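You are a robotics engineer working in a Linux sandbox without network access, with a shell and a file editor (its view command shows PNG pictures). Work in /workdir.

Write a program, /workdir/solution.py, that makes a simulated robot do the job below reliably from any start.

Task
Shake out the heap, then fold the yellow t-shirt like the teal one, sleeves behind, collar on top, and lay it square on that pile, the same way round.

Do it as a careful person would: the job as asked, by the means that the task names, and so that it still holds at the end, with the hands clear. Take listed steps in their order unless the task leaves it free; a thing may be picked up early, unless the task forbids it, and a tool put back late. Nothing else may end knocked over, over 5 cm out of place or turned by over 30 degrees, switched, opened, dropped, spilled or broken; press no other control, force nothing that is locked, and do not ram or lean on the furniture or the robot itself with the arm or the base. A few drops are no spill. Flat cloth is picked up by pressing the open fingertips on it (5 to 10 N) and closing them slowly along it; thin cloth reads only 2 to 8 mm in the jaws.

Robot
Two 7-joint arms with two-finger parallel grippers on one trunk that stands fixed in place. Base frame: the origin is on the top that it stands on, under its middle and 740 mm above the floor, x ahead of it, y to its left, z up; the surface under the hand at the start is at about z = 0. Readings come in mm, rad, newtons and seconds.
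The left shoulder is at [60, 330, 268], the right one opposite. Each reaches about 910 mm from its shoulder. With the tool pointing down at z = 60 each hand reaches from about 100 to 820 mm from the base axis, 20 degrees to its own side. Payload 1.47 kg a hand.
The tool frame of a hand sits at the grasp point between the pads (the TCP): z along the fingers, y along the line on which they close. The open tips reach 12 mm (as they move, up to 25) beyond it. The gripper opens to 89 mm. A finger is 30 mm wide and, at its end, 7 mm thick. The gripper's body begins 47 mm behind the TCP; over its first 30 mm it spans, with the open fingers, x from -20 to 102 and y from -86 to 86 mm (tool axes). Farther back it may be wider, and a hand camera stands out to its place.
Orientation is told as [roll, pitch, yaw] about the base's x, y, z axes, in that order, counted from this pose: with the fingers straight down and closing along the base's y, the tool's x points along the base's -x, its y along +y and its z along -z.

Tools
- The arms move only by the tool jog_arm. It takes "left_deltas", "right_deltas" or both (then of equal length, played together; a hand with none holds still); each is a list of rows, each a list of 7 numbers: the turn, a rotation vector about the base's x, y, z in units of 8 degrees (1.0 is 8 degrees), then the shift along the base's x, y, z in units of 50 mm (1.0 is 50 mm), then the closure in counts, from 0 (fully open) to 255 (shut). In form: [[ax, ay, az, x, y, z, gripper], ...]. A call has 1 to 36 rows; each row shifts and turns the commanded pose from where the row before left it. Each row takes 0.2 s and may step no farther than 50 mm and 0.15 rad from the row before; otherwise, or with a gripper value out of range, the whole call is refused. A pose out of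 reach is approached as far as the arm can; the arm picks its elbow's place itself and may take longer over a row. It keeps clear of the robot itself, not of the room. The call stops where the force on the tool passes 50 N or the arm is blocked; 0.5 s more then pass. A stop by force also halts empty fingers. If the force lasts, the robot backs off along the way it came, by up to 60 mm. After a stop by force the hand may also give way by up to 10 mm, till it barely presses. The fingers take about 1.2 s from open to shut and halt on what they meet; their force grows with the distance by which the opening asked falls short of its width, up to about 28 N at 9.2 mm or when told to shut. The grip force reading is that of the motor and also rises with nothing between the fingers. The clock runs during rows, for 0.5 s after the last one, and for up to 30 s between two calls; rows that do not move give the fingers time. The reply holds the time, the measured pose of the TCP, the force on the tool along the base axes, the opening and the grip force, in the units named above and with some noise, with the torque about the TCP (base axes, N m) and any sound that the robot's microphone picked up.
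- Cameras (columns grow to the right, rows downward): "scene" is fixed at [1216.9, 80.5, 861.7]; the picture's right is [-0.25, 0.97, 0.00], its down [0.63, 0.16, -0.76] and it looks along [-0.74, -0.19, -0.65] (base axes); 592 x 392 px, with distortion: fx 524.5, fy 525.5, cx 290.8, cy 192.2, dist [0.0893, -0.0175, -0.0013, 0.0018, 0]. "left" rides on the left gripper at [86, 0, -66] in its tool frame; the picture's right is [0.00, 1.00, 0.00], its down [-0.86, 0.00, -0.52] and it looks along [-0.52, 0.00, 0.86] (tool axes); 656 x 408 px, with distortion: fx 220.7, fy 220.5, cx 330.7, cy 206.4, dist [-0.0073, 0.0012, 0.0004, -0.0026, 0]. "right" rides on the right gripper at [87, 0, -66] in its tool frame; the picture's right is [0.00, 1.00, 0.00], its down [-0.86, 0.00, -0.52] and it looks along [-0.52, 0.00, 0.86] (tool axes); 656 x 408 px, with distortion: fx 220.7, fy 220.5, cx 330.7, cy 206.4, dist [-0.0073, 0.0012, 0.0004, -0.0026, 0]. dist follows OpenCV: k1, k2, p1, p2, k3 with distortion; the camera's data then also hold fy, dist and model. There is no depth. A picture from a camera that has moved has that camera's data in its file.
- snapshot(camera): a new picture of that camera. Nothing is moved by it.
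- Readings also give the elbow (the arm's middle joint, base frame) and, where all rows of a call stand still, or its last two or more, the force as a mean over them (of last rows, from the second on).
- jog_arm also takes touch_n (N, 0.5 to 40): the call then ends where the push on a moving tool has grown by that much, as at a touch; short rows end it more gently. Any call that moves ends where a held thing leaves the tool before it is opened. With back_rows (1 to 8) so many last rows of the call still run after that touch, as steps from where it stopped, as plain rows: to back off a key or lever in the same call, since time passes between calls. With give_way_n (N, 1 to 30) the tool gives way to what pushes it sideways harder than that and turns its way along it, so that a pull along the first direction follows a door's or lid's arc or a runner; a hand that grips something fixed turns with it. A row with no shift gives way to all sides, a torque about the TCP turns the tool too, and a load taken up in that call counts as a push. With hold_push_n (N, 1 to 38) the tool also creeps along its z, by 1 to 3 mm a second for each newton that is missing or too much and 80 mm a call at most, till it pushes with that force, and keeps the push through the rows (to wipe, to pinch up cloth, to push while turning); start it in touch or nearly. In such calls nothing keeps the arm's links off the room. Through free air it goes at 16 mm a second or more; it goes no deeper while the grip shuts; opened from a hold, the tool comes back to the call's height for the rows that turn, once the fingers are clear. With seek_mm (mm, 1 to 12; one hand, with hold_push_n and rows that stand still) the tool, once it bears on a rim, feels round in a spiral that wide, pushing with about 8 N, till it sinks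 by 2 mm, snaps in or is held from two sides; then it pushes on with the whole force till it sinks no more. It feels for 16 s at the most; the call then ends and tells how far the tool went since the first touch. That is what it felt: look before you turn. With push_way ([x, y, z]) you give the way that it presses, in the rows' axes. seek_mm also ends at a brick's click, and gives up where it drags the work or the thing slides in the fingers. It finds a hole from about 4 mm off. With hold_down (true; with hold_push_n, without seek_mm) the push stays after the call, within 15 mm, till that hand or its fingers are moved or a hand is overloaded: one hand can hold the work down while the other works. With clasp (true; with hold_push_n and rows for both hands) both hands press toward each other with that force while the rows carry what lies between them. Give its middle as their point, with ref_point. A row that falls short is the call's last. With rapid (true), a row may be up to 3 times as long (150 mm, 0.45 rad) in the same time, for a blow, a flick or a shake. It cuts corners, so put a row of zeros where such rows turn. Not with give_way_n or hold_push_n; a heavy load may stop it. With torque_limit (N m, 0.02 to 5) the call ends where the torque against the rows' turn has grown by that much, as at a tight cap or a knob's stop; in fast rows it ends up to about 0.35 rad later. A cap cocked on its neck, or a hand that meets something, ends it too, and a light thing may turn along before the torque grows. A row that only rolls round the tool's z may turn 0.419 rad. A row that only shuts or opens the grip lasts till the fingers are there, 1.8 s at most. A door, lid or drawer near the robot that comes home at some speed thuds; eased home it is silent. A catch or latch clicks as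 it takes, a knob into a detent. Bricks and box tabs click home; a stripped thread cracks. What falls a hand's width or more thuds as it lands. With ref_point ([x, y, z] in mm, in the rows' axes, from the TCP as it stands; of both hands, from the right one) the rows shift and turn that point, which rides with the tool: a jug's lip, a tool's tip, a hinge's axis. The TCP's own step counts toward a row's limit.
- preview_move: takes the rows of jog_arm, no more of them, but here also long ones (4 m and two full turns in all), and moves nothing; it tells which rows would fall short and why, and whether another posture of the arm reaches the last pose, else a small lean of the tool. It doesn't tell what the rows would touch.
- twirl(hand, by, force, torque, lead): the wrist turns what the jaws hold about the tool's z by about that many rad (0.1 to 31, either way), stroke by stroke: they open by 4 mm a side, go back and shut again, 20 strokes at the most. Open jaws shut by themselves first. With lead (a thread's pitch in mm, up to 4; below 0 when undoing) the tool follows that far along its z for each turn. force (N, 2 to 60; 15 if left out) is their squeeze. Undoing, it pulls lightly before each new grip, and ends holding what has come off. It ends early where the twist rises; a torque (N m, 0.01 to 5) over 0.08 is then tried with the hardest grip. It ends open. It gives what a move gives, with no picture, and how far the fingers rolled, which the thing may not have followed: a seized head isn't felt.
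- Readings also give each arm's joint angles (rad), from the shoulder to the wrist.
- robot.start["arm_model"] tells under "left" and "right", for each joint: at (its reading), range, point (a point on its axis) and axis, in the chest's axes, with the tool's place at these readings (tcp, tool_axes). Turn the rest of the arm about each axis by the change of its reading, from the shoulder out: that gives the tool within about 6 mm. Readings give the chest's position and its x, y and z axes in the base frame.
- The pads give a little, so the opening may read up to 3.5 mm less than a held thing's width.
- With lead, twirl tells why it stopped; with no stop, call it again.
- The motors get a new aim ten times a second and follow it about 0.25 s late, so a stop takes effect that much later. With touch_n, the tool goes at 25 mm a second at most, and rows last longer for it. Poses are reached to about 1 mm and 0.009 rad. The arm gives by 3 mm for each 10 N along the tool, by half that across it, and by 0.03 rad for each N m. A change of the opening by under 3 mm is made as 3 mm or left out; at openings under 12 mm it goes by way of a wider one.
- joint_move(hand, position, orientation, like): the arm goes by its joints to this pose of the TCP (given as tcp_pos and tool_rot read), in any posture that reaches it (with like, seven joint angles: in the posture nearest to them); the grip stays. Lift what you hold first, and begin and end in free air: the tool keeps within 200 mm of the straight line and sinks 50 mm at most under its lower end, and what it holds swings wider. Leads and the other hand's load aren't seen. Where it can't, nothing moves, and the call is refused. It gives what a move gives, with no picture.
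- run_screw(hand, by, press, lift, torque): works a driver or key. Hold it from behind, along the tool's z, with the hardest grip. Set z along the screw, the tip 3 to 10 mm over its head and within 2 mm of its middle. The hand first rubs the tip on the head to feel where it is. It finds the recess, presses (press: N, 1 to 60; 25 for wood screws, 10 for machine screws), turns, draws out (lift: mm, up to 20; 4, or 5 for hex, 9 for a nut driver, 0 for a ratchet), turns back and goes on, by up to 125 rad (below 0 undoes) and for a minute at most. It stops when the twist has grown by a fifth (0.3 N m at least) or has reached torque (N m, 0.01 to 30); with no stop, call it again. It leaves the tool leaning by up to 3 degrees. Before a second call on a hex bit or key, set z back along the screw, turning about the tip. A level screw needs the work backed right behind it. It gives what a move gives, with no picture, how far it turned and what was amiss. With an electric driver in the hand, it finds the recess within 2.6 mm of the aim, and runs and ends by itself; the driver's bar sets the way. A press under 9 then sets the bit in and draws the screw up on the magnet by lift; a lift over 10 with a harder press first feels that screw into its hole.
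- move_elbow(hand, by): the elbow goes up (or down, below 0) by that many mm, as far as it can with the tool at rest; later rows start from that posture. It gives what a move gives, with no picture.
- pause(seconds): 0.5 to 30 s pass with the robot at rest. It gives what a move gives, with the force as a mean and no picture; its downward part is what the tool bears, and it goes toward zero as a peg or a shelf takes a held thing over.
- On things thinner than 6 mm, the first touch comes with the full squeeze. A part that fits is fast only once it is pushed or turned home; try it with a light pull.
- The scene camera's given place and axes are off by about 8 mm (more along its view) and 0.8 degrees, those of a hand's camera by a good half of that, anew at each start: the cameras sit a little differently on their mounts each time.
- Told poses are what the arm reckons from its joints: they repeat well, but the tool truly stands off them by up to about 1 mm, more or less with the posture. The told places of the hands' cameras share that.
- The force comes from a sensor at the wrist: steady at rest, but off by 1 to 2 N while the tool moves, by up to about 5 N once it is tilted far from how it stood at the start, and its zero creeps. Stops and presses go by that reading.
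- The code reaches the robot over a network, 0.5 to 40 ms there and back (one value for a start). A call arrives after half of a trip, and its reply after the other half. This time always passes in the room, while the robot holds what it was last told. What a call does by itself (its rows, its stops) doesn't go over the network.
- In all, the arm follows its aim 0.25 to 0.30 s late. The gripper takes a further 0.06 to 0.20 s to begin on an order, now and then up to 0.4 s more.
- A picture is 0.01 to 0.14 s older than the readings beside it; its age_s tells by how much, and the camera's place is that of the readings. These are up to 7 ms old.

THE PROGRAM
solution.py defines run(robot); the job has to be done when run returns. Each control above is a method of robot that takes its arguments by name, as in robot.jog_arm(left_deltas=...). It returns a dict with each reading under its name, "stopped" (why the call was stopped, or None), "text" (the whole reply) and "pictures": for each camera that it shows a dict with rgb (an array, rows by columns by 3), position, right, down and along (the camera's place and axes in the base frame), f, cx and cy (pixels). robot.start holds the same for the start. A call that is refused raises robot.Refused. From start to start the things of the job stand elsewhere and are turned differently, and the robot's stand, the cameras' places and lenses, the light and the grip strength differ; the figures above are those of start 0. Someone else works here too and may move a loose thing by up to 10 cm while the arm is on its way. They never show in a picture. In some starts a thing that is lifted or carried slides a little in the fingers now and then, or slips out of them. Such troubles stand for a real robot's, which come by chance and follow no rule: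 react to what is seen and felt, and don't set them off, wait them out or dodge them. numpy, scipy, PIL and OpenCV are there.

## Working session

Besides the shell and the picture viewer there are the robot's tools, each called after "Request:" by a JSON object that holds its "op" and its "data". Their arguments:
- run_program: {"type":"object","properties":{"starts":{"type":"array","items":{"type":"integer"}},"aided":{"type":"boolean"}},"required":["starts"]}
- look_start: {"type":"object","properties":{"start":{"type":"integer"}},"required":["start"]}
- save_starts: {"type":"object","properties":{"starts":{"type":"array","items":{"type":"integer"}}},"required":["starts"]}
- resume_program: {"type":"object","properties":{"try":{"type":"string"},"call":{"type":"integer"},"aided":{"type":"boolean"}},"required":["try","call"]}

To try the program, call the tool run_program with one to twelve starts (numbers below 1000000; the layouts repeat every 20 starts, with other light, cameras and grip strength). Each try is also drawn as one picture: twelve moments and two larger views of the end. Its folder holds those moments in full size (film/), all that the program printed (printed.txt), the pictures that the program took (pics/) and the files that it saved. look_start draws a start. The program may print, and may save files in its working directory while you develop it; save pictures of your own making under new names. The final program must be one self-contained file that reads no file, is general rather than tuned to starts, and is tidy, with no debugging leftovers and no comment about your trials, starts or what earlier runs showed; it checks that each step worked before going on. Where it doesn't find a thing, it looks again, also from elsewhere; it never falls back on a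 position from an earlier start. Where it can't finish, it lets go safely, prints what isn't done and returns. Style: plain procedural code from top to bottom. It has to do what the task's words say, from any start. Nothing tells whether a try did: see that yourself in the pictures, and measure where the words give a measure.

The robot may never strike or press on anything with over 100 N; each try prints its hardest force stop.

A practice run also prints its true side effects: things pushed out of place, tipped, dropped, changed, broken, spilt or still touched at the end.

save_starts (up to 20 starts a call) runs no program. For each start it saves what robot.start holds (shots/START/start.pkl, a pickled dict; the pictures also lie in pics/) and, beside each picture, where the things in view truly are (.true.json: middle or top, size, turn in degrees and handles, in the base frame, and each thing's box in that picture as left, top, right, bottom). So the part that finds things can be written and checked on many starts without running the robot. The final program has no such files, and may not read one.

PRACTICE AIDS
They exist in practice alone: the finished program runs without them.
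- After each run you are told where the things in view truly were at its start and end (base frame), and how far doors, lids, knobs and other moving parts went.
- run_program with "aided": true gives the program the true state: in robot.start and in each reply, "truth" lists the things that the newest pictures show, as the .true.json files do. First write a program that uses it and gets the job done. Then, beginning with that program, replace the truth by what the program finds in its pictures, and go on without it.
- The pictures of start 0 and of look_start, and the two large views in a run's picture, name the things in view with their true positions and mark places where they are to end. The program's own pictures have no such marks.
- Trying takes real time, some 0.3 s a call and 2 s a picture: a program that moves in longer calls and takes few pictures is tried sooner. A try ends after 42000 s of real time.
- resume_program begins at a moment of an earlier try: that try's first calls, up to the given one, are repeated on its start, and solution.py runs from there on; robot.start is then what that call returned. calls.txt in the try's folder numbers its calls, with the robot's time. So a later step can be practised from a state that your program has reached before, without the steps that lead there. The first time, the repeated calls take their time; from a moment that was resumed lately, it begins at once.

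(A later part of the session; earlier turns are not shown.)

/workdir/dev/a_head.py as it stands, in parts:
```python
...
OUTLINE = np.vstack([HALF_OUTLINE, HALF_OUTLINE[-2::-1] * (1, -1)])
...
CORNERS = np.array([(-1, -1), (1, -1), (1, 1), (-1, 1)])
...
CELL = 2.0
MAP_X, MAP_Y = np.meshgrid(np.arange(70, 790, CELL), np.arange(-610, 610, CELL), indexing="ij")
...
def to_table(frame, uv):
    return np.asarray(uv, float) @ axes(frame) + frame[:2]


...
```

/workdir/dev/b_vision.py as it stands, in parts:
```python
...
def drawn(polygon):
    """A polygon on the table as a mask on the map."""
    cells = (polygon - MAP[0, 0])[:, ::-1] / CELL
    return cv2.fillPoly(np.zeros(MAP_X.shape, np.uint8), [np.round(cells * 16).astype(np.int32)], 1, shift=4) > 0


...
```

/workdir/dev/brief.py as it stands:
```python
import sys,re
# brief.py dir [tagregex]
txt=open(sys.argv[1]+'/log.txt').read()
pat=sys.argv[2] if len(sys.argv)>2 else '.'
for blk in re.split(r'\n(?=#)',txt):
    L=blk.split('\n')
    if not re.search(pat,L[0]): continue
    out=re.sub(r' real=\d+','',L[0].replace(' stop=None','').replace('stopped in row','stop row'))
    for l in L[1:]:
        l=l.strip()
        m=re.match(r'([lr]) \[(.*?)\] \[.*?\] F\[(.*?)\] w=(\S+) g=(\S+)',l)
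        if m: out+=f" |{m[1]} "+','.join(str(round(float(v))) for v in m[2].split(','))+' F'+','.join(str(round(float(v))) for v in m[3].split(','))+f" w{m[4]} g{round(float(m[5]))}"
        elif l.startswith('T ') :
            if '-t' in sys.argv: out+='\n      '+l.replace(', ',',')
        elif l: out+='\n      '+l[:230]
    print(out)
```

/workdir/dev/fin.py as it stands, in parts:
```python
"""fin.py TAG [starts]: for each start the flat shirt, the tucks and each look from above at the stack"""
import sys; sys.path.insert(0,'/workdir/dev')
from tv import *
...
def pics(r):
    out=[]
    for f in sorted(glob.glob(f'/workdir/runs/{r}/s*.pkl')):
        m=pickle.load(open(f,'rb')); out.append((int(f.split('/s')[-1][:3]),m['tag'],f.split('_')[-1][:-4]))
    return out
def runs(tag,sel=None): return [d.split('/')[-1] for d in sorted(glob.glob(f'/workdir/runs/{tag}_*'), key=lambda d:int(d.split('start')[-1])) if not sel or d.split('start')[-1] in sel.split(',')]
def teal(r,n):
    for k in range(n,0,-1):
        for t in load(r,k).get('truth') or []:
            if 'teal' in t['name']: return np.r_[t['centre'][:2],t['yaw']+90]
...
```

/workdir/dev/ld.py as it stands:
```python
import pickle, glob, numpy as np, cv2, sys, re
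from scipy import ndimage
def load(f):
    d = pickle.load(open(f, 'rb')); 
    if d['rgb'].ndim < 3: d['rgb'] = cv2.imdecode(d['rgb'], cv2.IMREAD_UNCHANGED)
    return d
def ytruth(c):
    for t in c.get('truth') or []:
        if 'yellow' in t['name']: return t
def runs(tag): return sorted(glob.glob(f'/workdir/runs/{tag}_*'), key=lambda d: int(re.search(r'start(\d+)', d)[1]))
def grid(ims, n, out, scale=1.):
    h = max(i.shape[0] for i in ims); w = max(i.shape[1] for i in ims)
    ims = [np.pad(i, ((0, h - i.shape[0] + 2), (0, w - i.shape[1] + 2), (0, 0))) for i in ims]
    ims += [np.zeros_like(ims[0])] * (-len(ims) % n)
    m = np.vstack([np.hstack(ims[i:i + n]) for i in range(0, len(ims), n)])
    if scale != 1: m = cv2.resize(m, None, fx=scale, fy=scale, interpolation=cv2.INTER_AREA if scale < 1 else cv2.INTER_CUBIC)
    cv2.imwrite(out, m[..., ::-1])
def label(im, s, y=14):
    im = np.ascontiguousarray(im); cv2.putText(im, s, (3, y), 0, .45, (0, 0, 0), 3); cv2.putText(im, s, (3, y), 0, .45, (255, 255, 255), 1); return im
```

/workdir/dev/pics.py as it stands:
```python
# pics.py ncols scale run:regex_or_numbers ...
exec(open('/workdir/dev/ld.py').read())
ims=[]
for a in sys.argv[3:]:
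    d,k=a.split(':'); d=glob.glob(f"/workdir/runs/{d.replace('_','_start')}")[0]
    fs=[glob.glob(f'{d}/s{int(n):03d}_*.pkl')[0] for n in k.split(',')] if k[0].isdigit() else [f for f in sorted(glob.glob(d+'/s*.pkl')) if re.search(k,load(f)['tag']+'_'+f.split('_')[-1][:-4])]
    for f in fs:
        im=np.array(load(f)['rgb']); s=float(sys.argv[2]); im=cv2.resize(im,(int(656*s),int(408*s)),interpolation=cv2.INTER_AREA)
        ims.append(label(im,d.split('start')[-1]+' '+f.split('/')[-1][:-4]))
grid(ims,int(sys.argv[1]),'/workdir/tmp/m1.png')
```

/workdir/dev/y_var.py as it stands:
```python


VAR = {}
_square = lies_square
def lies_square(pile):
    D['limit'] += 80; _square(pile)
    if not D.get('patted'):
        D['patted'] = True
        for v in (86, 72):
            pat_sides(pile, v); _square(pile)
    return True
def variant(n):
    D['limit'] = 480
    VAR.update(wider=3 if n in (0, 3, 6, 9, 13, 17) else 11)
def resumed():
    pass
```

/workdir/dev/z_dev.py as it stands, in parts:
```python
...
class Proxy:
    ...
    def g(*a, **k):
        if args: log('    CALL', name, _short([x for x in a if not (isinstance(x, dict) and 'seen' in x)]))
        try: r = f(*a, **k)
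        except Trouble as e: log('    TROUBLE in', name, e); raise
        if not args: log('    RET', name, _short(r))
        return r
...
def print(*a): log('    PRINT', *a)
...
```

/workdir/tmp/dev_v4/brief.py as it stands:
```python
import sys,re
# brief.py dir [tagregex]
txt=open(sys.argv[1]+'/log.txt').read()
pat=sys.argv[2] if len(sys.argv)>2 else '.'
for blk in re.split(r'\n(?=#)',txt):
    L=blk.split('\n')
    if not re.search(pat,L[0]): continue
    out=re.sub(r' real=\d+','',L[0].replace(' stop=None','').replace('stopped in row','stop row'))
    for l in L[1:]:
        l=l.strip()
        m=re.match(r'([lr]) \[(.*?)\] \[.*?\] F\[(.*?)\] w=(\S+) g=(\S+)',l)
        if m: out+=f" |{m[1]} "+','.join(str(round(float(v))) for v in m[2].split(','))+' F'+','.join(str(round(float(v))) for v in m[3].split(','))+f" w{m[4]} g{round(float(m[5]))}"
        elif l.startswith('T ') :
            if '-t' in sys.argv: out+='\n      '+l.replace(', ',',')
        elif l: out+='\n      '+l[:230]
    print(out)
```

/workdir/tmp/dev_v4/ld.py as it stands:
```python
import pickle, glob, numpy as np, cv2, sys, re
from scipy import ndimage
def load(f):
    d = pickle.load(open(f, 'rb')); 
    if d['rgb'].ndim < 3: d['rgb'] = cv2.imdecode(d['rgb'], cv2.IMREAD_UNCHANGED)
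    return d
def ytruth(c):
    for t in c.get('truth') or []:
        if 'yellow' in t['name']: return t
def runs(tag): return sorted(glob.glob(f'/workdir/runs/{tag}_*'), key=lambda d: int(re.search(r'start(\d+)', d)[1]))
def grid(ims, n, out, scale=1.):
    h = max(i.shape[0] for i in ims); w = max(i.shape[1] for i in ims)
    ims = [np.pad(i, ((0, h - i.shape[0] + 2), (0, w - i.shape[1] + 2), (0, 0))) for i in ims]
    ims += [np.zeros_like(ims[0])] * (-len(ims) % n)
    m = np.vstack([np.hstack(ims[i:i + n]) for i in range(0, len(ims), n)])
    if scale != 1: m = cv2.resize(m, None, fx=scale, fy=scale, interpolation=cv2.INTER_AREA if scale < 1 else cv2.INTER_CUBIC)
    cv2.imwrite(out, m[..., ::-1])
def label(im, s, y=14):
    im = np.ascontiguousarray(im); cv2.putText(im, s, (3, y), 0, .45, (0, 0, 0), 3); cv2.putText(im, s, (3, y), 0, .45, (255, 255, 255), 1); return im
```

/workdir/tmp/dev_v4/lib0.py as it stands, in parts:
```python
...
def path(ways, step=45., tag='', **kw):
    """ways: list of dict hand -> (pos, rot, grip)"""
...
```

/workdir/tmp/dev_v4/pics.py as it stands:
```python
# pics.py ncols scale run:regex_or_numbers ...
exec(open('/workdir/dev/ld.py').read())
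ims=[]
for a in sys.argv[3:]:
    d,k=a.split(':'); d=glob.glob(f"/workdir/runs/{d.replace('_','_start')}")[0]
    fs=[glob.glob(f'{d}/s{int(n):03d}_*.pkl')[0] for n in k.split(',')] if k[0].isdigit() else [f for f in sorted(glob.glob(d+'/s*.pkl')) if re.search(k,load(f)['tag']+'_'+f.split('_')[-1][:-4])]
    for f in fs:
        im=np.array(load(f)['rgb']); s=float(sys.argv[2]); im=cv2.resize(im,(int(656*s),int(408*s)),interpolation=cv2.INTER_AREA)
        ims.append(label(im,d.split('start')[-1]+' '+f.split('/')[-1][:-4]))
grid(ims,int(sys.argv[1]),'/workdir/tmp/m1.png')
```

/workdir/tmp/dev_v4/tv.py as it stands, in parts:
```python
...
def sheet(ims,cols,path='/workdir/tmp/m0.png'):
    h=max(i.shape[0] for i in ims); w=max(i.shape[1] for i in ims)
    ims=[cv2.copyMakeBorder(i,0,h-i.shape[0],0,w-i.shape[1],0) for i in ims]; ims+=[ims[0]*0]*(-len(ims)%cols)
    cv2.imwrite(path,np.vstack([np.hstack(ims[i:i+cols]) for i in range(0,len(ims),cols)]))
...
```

```bash
cd /workdir; ls runs; ls dev tmp | head -80; cat dev/e3.py; for r in 010 011 012 013 014; do for d in runs/${r}_*; do echo $d; grep -E "CALL|PRINT|TROUBLE" $d/log.txt | cut -c1-110 | head -20; done; done
```

```text
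002_start0
003_start1
003_start12
003_start3
003_start6
004_start0
004_start1
004_start12
004_start13
004_start14
004_start15
004_start2
004_start3
004_start4
004_start6
004_start7
004_start8
005_start2
006_start0
006_start1
006_start4
006_start6
006_start7
006_start8
006_start9
007_start0
007_start1
007_start12
007_start13
007_start14
007_start16
007_start2
007_start3
007_start4
007_start6
007_start7
007_start8
008_start0
008_start1
008_start12
008_start13
008_start14
008_start16
008_start2
008_start3
008_start4
008_start6
008_start7
008_start8
009_start0
009_start1
009_start12
009_start13
009_start14
009_start16
009_start2
009_start3
009_start4
009_start6
009_start7
009_start8
010_start8
011_start3
012_start8
013_start8
014_start8
015_start0
015_start10
015_start13
015_start16
015_start17
015_start19
015_start2
015_start3
015_start5
015_start6
015_start7
015_start9
dev:
a_head.py
arms.py
b_vision.py
brief.py
build.sh
c_motion.py
d_task.py
e1.py
e2.py
e3.py
fin.py
fits.py
folds.py
kin.py
ld.py
lib0.py
lib1.py
meas.py
mock.py
mont.py
pics.py
seq.py
tv.py
vis0.py
y_var.py
z_dev.py

tmp:
a.py
arms.txt
dbg.py
dev_v4
m0.png
m1.png
m2.png
mock_start0
mock_start1
mock_start10
mock_start11
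mock_start12
mock_start13
mock_start14
mock_start15
mock_start16
mock_start17
mock_start18
mock_start19
mock_start2
mock_start3
mock_start4
mock_start5
mock_start6
mock_start7
mock_start8
mock_start9
sol_009.py
t.py
t1.py
v.py
v1.py
v2.py
def go(ways, tag):
    r = path([{h: P(p=v[:3], yaw=v[3], lean=v[4:], grip=140) for h, v in w.items()} for w in ways], tag=tag, step=100, rapid=True)
    log('    elbows', r['left_elbow'], r['right_elbow'])
def home(): go([{h: [290, 170 * SIDE[h], 400, S['yaw'][h], 0, 0] for h in HANDS}], 'home')
def run(robot):
    begin(robot); no = start_no()
    for h in HANDS:
        S['r'] = r = robot.joint_move(hand=h, position=[290, 130 * SIDE[h], 450], orientation=[0, 0, 0], like=[.72, -.3, 0, 1.75, 0, 1.65, -2.42]); note('home', r)
    if no < 4:
        ya, yb = ((0, 0), (180, -180), (0, -180), (180, 0))[no]
        go([{'left': [620, 187, 200, ya, 0, 0], 'right': [290, -130, 300, yb, 0, 0]}, {'right': [290, 0, 40, yb, 0, 0], 'left': [620, 187, 45, ya, 0, 0]}], 'prep')
        for y in (150, 200, 240, 270, 300): go([{'right': [290, y, 40, yb, 0, 0]}], f'in {y}')
        snap('scene')
        go([{'right': [290, 200, 110, yb, 0, 0]}, {'right': [290, 124, 140, yb, 0, 10]}, {'right': [290, -22, 40, yb, 0, 35]}], 'over')
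    elif no < 6:
        ya, yb = ((180, -180), (180, 0))[no - 4]
        go([{'left': [290, 270, 130, ya, 0, 0], 'right': [620, 187, 200, yb, 10, 10]}, {'left': [290, 270, 40, ya, 0, 0], 'right': [620, 187, 45, yb, 10, 10]}], 'prep')
        go([{'right': [620, 124, 150, yb, 0, 10], 'left': [290, 124, 140, ya, 0, 10]}], 'mid')
        go([{'right': [620, 61, 150, yb, 0, 20], 'left': [290, -22, 40, ya, 0, 0]}], 'end')
        go([{'left': [290, -22, 40, ya, 0, 20]}], 'lean')
        snap('scene')
    else:
        ya, le = ((90, 0), (90, 15), (270, 0), (270, 12))[no - 6]
        go([{h: [330, 200 * SIDE[h], 200, ya * SIDE[h], 0, -le * SIDE[h]] for h in HANDS}], 'prep')
        for y in (130, 110, 95, 80, 70, 60, 50): go([{h: [330, y * SIDE[h], 40, ya * SIDE[h], 0, -le * SIDE[h]] for h in HANDS}], f'in {y}')
        snap('scene'); snap('left')
runs/010_start8
runs/011_start3
runs/012_start8
    CALL tuck_side [[640.6, 32.5, 183.4], -1, 92.472]
    CALL tuck_side [[639.7, 48.9, 185.7], 1, 92.472]
    CALL stack [[640.2, 43.7, 185.1], {'frame': [553.2, -435.9, -156.6], 'length': 208.894, 'width': 174.944}]
runs/013_start8
    CALL tuck_side [[642.6, 32.2, 183.2], -1, 85.329]
    CALL tuck_side [[642.6, 32.4, 182.6], 1, 85.329]
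    CALL stack [[643.1, 21.6, 181.6], {'frame': [552.8, -435.5, -156.7], 'length': 208.564, 'width': 174.658}]
runs/014_start8
    CALL tuck_side [[643.5, 32.2, 183.2], -1, 85.765]
    CALL tuck_side [[635.5, 42.2, 183.9], 1, 85.765]
    CALL slide_pile [{'frame': [551.6, -436.1, -156.6], 'size': [208.8, 174.5]}, [-41.3, -17.9], 0]
    CALL slide_pile [{'frame': [511.4, -453.1, -156.8], 'size': [208.7, 174.8]}, [-19.7, 45.9], 0]
    CALL stack [[642.9, 29.5, 182.9], {'frame': [493.0, -409.6, -156.9], 'size': [208.7, 174.6]}]
    CALL slide_pile [{'frame': [493.0, -409.6, -156.9], 'size': [208.7, 174.6]}, [41.5, 17.7], 20]
    CALL slide_pile [{'frame': [534.6, -391.9, -156.9], 'size': [208.7, 174.6]}, [19.5, -45.8], 20]grep: runs/010_start8/log.txt: No such file or directory
grep: runs/011_start3/log.txt: No such file or directory
```

```bash
cd /workdir; ls runs/015_start2/*.pkl | tail -34 | xargs -n1 basename | tr '\n' ' '; python dev/brief.py runs/015_start2 'stack|pat_sides' | cut -c1-200 | grep -v PIC
```

```text
s061_picture_from_above_right.pkl s062_survey_left.pkl s063_survey_right.pkl s064_picture_from_above_right.pkl s065_pinch_left.pkl s066_pinch_right.pkl s067_stack_scene.pkl s068_stack_right.pkl s069_stack_scene.pkl s070_survey_left.pkl s071_survey_right.pkl s072_picture_from_above_right.pkl s073_pat_sides_scene.pkl s074_pat_sides_scene.pkl s075_pat_sides_scene.pkl s076_survey_left.pkl s077_survey_right.pkl s078_picture_from_above_right.pkl s079_pat_sides_scene.pkl s080_pat_sides_scene.pkl s081_pat_sides_scene.pkl s082_survey_left.pkl s083_survey_right.pkl s084_picture_from_above_right.pkl s085_survey_left.pkl s086_survey_right.pkl s087_picture_from_above_right.pkl s088_survey_left.pkl s089_survey_right.pkl s090_survey_left.pkl s091_survey_right.pkl s092_inspect_right.pkl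 s093_survey_left.pkl s094_survey_right.pkl #196 [stack.pinch.travel] t=351.9 |l 417,93,87 F0,0,0 w45.2 g0 |r 416,-61,90 F0,0,0 w45.6 g0
      RET drift [0.0, 0.0]
      RET drift [0.0, -6.0]
#199 [stack.pinch] t=353.2 |l 417,93,33 F0,0,0 w45.6 g0 |r 417,-63,33 F0,0,0 w45.6 g0
#200 [stack.pinch] t=362.6 |l 418,92,31 F0,-1,5 w6.5 g12 |r 419,-62,29 F1,0,6 w6.8 g17
#201 [stack.pinch] t=364.4 |l 418,92,32 F0,-1,1 w5.6 g27 |r 419,-62,29 F1,0,6 w6.8 g17
#202 [stack] t=369.7 |l 370,-256,275 F0,0,0 w5.6 g28 |r 354,-408,276 F0,0,0 w6.8 g16
      RET see_pile {'frame': [488.9, -356.8, 174.7], 'size': [189.9, 166.0]}
#205 [stack] t=373.5 |l 579,-274,82 F-1,0,1 w5.6 g28 |r 566,-431,85 F0,0,0 w6.8 g17
#207 [stack.release] t=374.9 |l 596,-275,81 F0,0,0 w36.4 g0 |r 585,-433,84 F0,0,0 w36.0 g0
#208 [stack.release] t=376.8 |l 599,-242,144 F0,-1,0 w36.4 g0 |r 599,-441,156 F0,0,0 w36.0 g0
#216 [lies_square.pat_sides.travel] t=391.3 |l 444,-192,156 F-1,0,0 w35.5 g0 |r 414,-490,158 F0,1,0 w36.0 g0
#217 [lies_square.pat_sides] t=393.1 |l 443,-193,71 F-1,-1,0 w35.5 g0 |r 414,-491,72 F0,0,0 w36.0 g0
#219 [lies_square.pat_sides] t=394.5 |l 439,-241,71 F0,0,0 w35.5 g0 |r 418,-442,71 F0,0,0 w36.0 g0
#221 [lies_square.pat_sides] t=395.8 |l 444,-192,156 F0,0,0 w35.5 g0 |r 414,-491,156 F0,0,0 w36.0 g0
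#228 [lies_square.pat_sides.travel] t=404.4 |l 443,-193,156 F-1,0,0 w36.4 g0 |r 414,-491,156 F0,0,0 w35.5 g0
#229 [lies_square.pat_sides] t=405.5 |l 445,-192,71 F0,-1,0 w36.4 g0 |r 413,-490,71 F0,0,0 w35.5 g0
#231 [lies_square.pat_sides] t=407.1 |l 436,-256,72 F-1,0,0 w36.4 g0 |r 421,-428,72 F-1,0,0 w35.5 g0
#233 [lies_square.pat_sides] t=408.6 |l 445,-192,156 F0,0,1 w36.4 g0 |r 413,-491,156 F-1,0,0 w35.5 g0
```

```bash
cd /workdir; python dev/pics.py 3 0.9 015_2:'stack|inspect.picture$|inspect_'; ls -la tmp/m1.png
```

```text
-rw-r--r-- 1 agent agent 1751196 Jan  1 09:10 tmp/m1.png
```

View /workdir/tmp/m1.png

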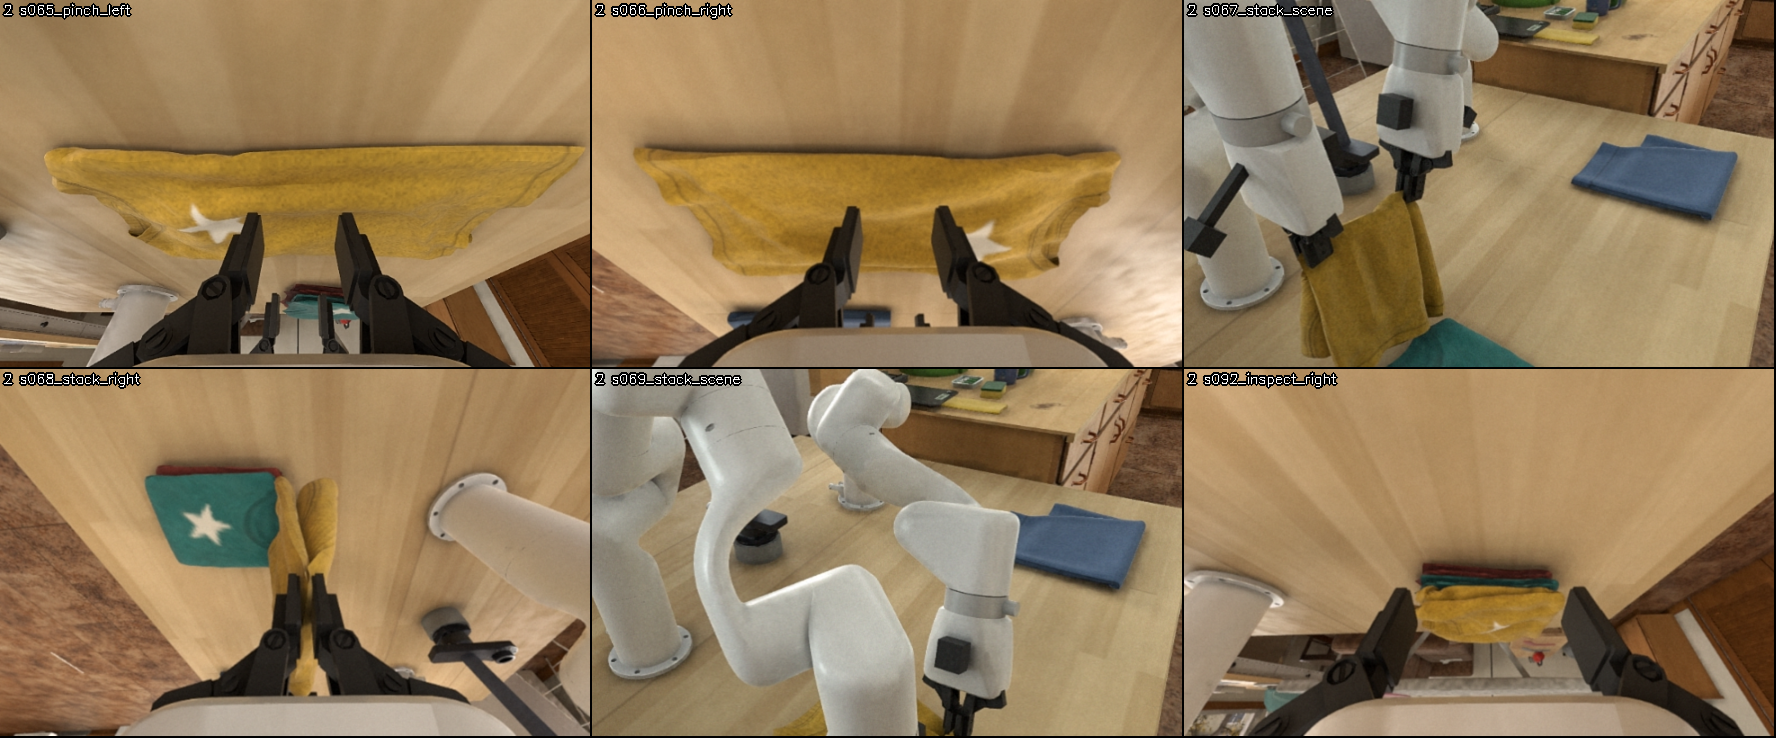

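```bash
cd /workdir; cat > tmp/side.py <<'E'
import sys; sys.path.insert(0,'/workdir/dev')
from fin import *
ims=[]
for r in runs(sys.argv[1],sys.argv[2] if len(sys.argv)>2 else None):
    for n,t,c in pics(r):
        if t=='inspect':
            m=load(r,n); F=teal(r,n)
            # virtual camera looking at the pile, upright
            C=m['position']; T=np.r_[F[:2],45]; a=g['unit'](T-C); rt=g['unit'](np.cross(a,[0,0,1])); dn=np.cross(a,rt); d=np.linalg.norm(T-C)
            U,V=np.meshgrid(np.arange(-165,165,.75),np.arange(-105,95,.75)); P=T+U[...,None]*rt+V[...,None]*dn
            uv=g['project'](m,P).astype(np.float32); im=cv2.remap(m['rgb'],uv[...,0],uv[...,1],cv2.INTER_CUBIC)[...,::-1].copy()
            cv2.putText(im,r,(4,14),0,.45,(255,255,255),1); ims.append(im)
sheet(ims,4)
E
python tmp/side.py 015
```

```text
(no output)
```

View /workdir/tmp/m0.png

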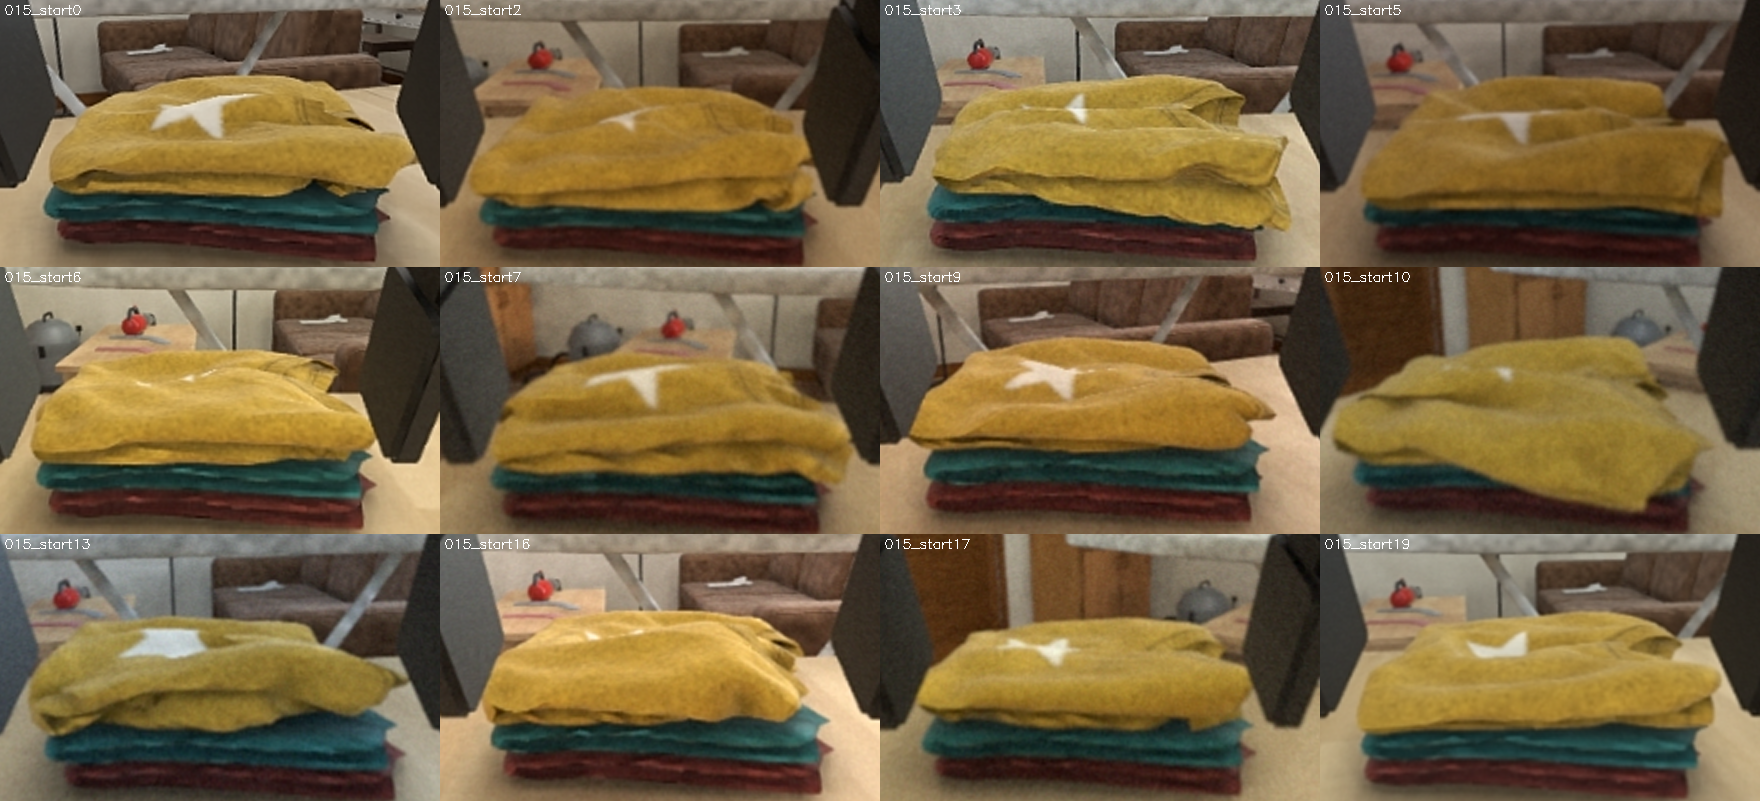

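```bash
cd /workdir; cat > tmp/lane.py <<'E'
import sys,json,glob; sys.path.insert(0,'/workdir/dev')
from tv import *
globals().update({k:v for k,v in g.items() if k not in ('load',)})
ims=[]
for n in range(20):
    T=json.load(open(glob.glob(f'/workdir/shots/{n}/pics/*scene.true.json')[0]))['things']
    m=np.zeros(MAP_X.shape,bool); s=''
    for t in T:
        if 'teal' in t['name'] or 'red' in t['name']:
            F=np.r_[t['centre'][:2],t['yaw']+90]; m|=drawn(to_table(F,CORNERS*(114.5,94.5)))
            if 'teal' in t['name']: s+=f" pile {t['centre'][:2]} {t['yaw']+90}"
        elif 'yellow' not in t['name']:
            m|=drawn(np.array(t['corners'])[:,:2]); s+=f" {t['name']} {np.array(t['corners'])[:,:2].astype(int).tolist()}"
    d=CELL*ndimage.distance_transform_edt(~m); out=[]
    for hem in (180,220,260):
        best=max(((d[drawn(to_table((hem+0,y,a),OUTLINE))].min(),y,a) for y in range(-100,101,5) for a in (0,)))
        out.append(f'{best[0]:.0f}@{best[1]}')
    print(n,out,s)
E
python tmp/lane.py
```

```text
0 ['11@-30', '18@-35', '26@-40']  pile [440.0, -355.0] 158.0 blue shorts [[696, 226], [701, 510], [516, 541], [420, 224]]
1 ['0@100', '0@100', '0@100']  pile [450.0, -332.0] 196.0 blue shorts [[696, 226], [701, 510], [516, 541], [420, 224]]
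2 ['155@100', '162@100', '168@100']  pile [487.0, -392.0] 172.0
3 ['28@-50', '28@-45', '32@-50']  pile [636.0, -430.0] 169.0 blue shorts [[696, 226], [701, 510], [516, 541], [420, 224]]
4 ['107@100', '101@100', '95@100']  pile [575.0, -336.0] 189.0
5 ['205@100', '213@100', '220@100']  pile [467.0, -437.0] 169.0
6 ['48@-65', '52@-70', '56@-70']  pile [540.0, -458.0] 175.0 blue shorts [[696, 226], [701, 510], [516, 541], [420, 224]]
7 ['212@100', '207@100', '202@100']  pile [612.0, -438.0] 187.0
8 ['188@100', '173@100', '163@100']  pile [549.0, -434.0] 203.0
9 ['19@-40', '28@-45', '40@-55']  pile [514.0, -408.0] 153.0 blue shorts [[696, 226], [701, 510], [516, 541], [420, 224]]
10 ['101@100', '86@100', '86@100']  pile [526.0, -364.0] 212.0
11 ['6@-25', '8@-25', '10@-25']  pile [485.0, -363.0] 175.0 blue shorts [[696, 226], [701, 510], [516, 541], [420, 224]]
12 ['118@100', '122@100', '126@100']  pile [523.0, -356.0] 176.0
13 ['56@-75', '58@-75', '66@-80']  pile [446.0, -455.0] 169.0 blue shorts [[696, 226], [701, 510], [516, 541], [420, 224]]
14 ['14@-35', '23@-40', '31@-50']  pile [462.0, -425.0] 208.0 blue shorts [[696, 226], [701, 510], [516, 541], [420, 224]]
15 ['169@100', '154@100', '138@100']  pile [582.0, -399.0] 203.0
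16 ['199@100', '208@100', '217@100']  pile [564.0, -454.0] 170.0
17 ['48@-65', '37@-55', '26@-40']  pile [605.0, -418.0] 212.0 blue shorts [[696, 226], [701, 510], [516, 541], [420, 224]]
18 ['34@-50', '37@-55', '40@-55']  pile [478.0, -417.0] 172.0 blue shorts [[696, 226], [701, 510], [516, 541], [420, 224]]
19 ['0@100', '4@-20', '10@-25']  pile [613.0, -378.0] 168.0 blue shorts [[696, 226], [701, 510], [516, 541], [420, 224]]
```

```bash
cd /workdir; mkdir -p keep/v15; cp dev/a_head.py dev/b_vision.py dev/c_motion.py dev/d_task.py dev/z_dev.py dev/y_var.py keep/v15/; cat dev/mock.py; python dev/brief.py runs/015_start6 'shake_out.look|shoulders' | cut -c1-150 | tail -32
```

```text
"""Kinematic stand-in for the robot: catches coding slips and poses out of reach. Cloth states are scripted."""
import sys, os, pickle, numpy as np, cv2, json, copy
sys.path.insert(0, '/workdir/dev')
from kin import *
class Refused(Exception): pass
class Mock:
    Refused = Refused
    def __init__(s, n, g):
        s.start = pickle.load(open(f'/workdir/shots/{n}/start.pkl', 'rb')); s.g = g
        s.things = json.load(open(f'/workdir/shots/{n}/pics/000_scene.true.json'))['things']
        s.r = {k: v for k, v in s.start.items() if k != 'pictures'}
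        s.q = {h: np.array(s.r[h + '_joint angles']) for h in ('left', 'right')}
        s.shape = []; s.star = None; s.z = 5; s.taut = 270; s.least = 1e9
    def set(s, h, p, R):
        s.r[h + '_tcp_pos'] = p.round(1).tolist(); s.r[h + '_tool_rot'] = R.as_euler('xyz').round(4).tolist(); s.r[h + '_joint angles'] = s.q[h].round(3).tolist()
    def joint_move(s, hand, position, orientation, like):
        s.r = dict(s.r, text='', stopped=None); R = Rot.from_euler('xyz', orientation); p = np.array(position, float)
        s.q[hand] = ik(hand, p, R, like)[0]; s.set(hand, p, R); return s.r
    def jog_arm(s, left_deltas=None, right_deltas=None, rapid=False, **kw):
        r = s.r = dict(s.r, stopped=None); rows = {h: v for h, v in (('left', left_deltas), ('right', right_deltas)) if v}
        n = len(next(iter(rows.values()))); assert all(len(v) == n for v in rows.values()) and 1 <= n <= 36; json.dumps(rows)
        worst = {h: (0, 0) for h in rows}; gap = 1e9
        for i in range(n):
            for h in rows:
                w = np.array(rows[h][i]); k = 3 if rapid else 1
                assert np.linalg.norm(w[3:6]) <= k + 1e-6 and np.radians(np.linalg.norm(w[:3]) * 8) <= .15 * k + 1e-6 and 0 <= w[6] <= 255, w
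                p = np.array(r[h + '_tcp_pos']) + w[3:6] * 50; R = Rot.from_rotvec(np.radians(w[:3] * 8)) * Rot.from_euler('xyz', r[h + '_tool_rot'])
                q = s.q[h].copy(); q[2] *= .8
                s.q[h], e, a = ik(h, p, R, q, 40)
                if e + a * 3 > worst[h][0] + worst[h][1] * 3: worst[h] = (round(e), round(a), p.round(), R.as_euler('xyz', degrees=True).round(), s.q[h].round(2))
                s.set(h, p, R); r[h + '_grip_force'] = 25; r[h + '_width'] = max(4, 89 * (1 - w[6] / 255))
            b = []
            for h in ('left', 'right'):
                P, M, pts, ax = fk(h, s.q[h]); B = s.g['HAND_BALLS'].copy(); B[:, :3] = (B[:, :3] - (0, 0, 24)) @ R0 @ M.T + P
                L = np.vstack([np.linspace(pts[5], pts[5] + ax[4] * ((pts[3] - pts[5]) @ ax[4]), 8), np.linspace(pts[3], pts[1], 6)]); b.append(np.vstack([B, np.c_[L, np.full(14, 50)]]))
            gap = min(gap, (np.linalg.norm(b[0][:, None, :3] - b[1][:, :3], axis=2) - b[0][:, None, 3] - b[1][:, 3]).min())
            if 'touch_n' in kw and len(rows) == 2 and np.linalg.norm(np.subtract(r['left_tcp_pos'], r['right_tcp_pos'])) > s.taut: r['stopped'] = 'touch'; break
        for h in rows:
            if worst[h][0] > 2 or worst[h][1] > 1: print('  REACH', s.g['_chain'](), h, worst[h])
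        if gap < 15: print('  CLOSE', s.g['_chain'](), round(gap), r['left_tcp_pos'], r['right_tcp_pos'])
        r['time_s'] += n * .2 + .5; r['text'] = ''; r['pictures'] = {}
        return r
    def snapshot(s, camera):
        cam = dict(s.start['pictures'][camera])
        if camera != 'scene':
            M = Rot.from_euler('xyz', s.r[camera + '_tool_rot']).as_matrix() @ R0
            cam.update(position=np.array(s.r[camera + '_tcp_pos']) + M @ (86, 0, -66), right=M @ (0, 1, 0), down=M @ (-.856, 0, -.517), along=M @ (-.517, 0, .856))
            im = np.full((408, 656, 3), (200, 175, 135), np.uint8)
            def fill(poly, z, col):
                poly = np.vstack([np.linspace(a, b, 8) for a, b in zip(poly, np.roll(poly, -1, 0))]); P = np.c_[poly, np.full(len(poly), z)]
                P = P[(P - cam['position']) @ cam['along'] > 40]
                if len(P) > 2: cv2.fillPoly(im, [s.g['project'](cam, P).astype(np.int32)], col)
            sq = np.array([(-1, -1), (1, -1), (1, 1), (-1, 1.)])
            fill(sq * (140, 158) + (560, 382), 10, (70, 95, 150))
            for t in s.things:
                if 'teal' in t['name']:
                    F = np.r_[t['centre'][:2], t['yaw'] + 90]
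                    fill(s.g['to_table'](F, sq * (104, 87)), 40, (40, 110, 105)); fill(s.g['to_table'](F, sq * 20 - (25, 0)), 40, (220, 220, 220))
            if len(s.shape): fill(s.shape, s.z, (185, 150, 45))
            if s.star is not None: fill(sq * 20 + s.star, s.z, (225, 225, 220))
            cam['rgb'] = im
        return dict(s.r, pictures={camera: cam})
def setup(n):
    d = f'/workdir/tmp/mock_start{n}'; os.system(f'rm -rf {d}'); os.makedirs(d); os.chdir(d)
    g = {}; exec(open('/workdir/solution.py').read(), g); m = Mock(n, g); g['variant'](n); g['D']['limit'] = 1e9
    H = g['HANDS']; g['now'].update(robot=g['Proxy'](m), reply=m.start, yaw={h: 0. for h in H}, jaws={h: 89. for h in H}, others=None, slid=np.zeros(2))
    for h in H: g['now']['reply'] = m.joint_move(h, [290, 130 * g['SIDE'][h], 450], [0, 0, 0], [.72, -.3, 0, 1.75, 0, 1.65, -2.42])
    return g, m
if __name__ == '__main__':
    n = int(sys.argv[1]); g, m = setup(n); globals().update({k: g[k] for k in g if k not in ('Refused', 'm', 'g', 'print')})
    sq = np.array([(-1, -1), (1, -1), (1, 1), (-1, 1.)])
    def step(name, f):
        t = m.r['time_s']
        try: r = f()
        except Trouble as e: print('  TROUBLE', e); r = None; let_go()
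        print(name, round(m.r['time_s'] - t, 1), 's'); return r
    if len(sys.argv) > 2: step = lambda name, f, step=step: step(name, f) if name in ('side', 'stack', 'near', 'back', 'check') else None
    m.shape = sq * 90 + (550, 0); m.z = 40; ends = [step('heap', lift_heap)]; m.z = 5
    m.shape = np.array([(265, 180), (400, 150), (520, -70), (330, 20.)]); m.taut = 420
    ends = step('tip1', lambda: spread_by_next_tip(look(), ends, 1, False))
    m.shape = np.array([(260, 240), (450, 100), (470, -90), (260, -200.)]); m.taut = 520
    ends = step('tip2', lambda: spread_by_next_tip(look(), ends, 2, True)); m.taut = 270
    for F, up in (((690, 20, 180), 0), ((630, 20, 180), 1), ((395, 175, 270), 0), ((395, 215, 270), 1), ((420, -160, 90), 0), ((420, -160, 80), 1), ((260, 20, 0), 0), ((260, 20, 0), 1), ((450, 180, -110), 0), ((450, 180, -110), 1)):
        F = np.array(F, float); m.shape = to_table(F, OUTLINE); m.star = to_table(F, (300, 0)) if up else None
        def f():
            v = look(); fn(v, fit_outline(v['mask'], OUTLINE)[0])
        for fn in (spread_by_hem, spread_by_shoulders)[:1 + up]:
            step(f'{"hem" if fn is spread_by_hem else "shoulders"} {F} {up}', f); len(sys.argv) > 2 or print('    ends', pose_of('left')[:4].round(), pose_of('right')[:4].round())
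    F = np.array([655, 15, 182.]); m.star = None; m.shape = to_table(F, OUTLINE); pile = find_pile()
    step('side', lambda: tuck_side(look(), F, -1, 91)); step('side', lambda: tuck_side(look(), F, 1, 91))
    m.shape = to_table(F, sq * (215, 90) + (215, 0)); v = look(); teal = [t for t in m.things if 'teal' in t['name']][0]
    def slide(p, s, lean, f=g['slide_pile']): f(p, s, lean); teal['centre'][0] += s[0]; teal['centre'][1] += s[1]; print('    slid', s.round(), pose_of('right').round())
    g['slide_pile'] = slide
    pile = step('near', lambda: bring_pile_near(v)); step('stack', lambda: stack(v, F, pile))
    m.shape = to_table(pile['frame'], sq * (112, 93)); m.z = 56; m.star = pile['frame'][:2]; print(step('check', lambda: g['lies_square'](pile))); step('back', lambda: put_pile_back(pile)); g['D']['teal'] = teal; g['inspect']()
      CALL spread_by_next_tip [[[280.0, -127.8], [280.0, 145.7]], 1, False]
      RET free_lane 10
#56 [shake_out.look.survey] PIC s017 left
#57 [shake_out.look.survey] PIC s018 right
      RET fit_outline [[392.4, 201.6, 270.8], 0.886]
      RET fit_shoulders [[394.2, 204.6, 270.3], 5.815]
      CALL spread_by_hem [[392.4, 201.6, 270.8]]
      RET free_lane 10
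#73 [shake_out.look.survey] PIC s022 left
#74 [shake_out.look.survey] PIC s023 right
      RET fit_outline [[735.9, 13.5, 180.5], 0.875]
      RET fit_shoulders [[739.2, 14.4, 181.2], 2.56]
      CALL spread_by_shoulders [[739.2, 14.4, 181.2]]
      RET free_lane 10
#76 [spread_by_shoulders.spread.pinch] PIC s024 left
      RET drift [-2.0, 0.0]
#77 [spread_by_shoulders.spread.pinch] PIC s025 right
      RET drift [2.0, -6.0]
#78 [spread_by_shoulders.spread.pinch] t=140.5 |l 356,134,33 F0,0,0 w45.4 g0 |r 363,-125,31 F0,0,0 w45.4 g0
#79 [spread_by_shoulders.spread.pinch] t=149.2 |l 357,133,27 F1,0,6 w4.3 g9 |r 365,-124,28 F0,0,6 w3.6 g28
#80 [spread_by_shoulders.spread.pinch] t=151.0 |l 358,133,27 F1,0,2 w3.6 g28 |r 365,-124,28 F0,0,6 w3.6 g28
#81 [spread_by_shoulders.spread.hang_up] t=154.8 |l 689,141,443 F0,0,0 w3.6 g28 |r 690,-122,444 F0,0,0 w3.6 g28
#82 [spread_by_shoulders.spread.hang_up] t=156.3 stop=stop row 5 (right hand): the force on the tool changed |l 690,153,445 F0,-3,0 w3.6 g28 |r 689,-1
#83 [spread_by_shoulders.spread.hang_up] t=157.1 |l 692,149,446 F0,-1,0 w3.6 g28 |r 693,-129,446 F0,1,0 w3.6 g28
#86 [shake_out.spread_by_shoulders.spread] t=163.8 |l 272,145,33 F0,-1,0 w3.6 g28 |r 272,-126,33 F0,1,0 w3.6 g28
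#87 [spread_by_shoulders.spread.release] t=165.0 |l 255,145,34 F1,0,0 w35.6 g0 |r 254,-126,34 F0,0,0 w35.6 g0
#88 [spread_by_shoulders.spread.release] t=166.2 |l 254,146,106 F1,0,0 w35.6 g0 |r 254,-126,107 F0,0,0 w35.6 g0
#90 [shake_out.look.survey] PIC s027 left
#91 [shake_out.look.survey] PIC s028 right
      RET fit_outline [[639.4, 7.2, 178.6], 0.943]
      RET fit_shoulders [[644.7, 0.4, 179.3], 2.825]
      RET lies_flat True
```

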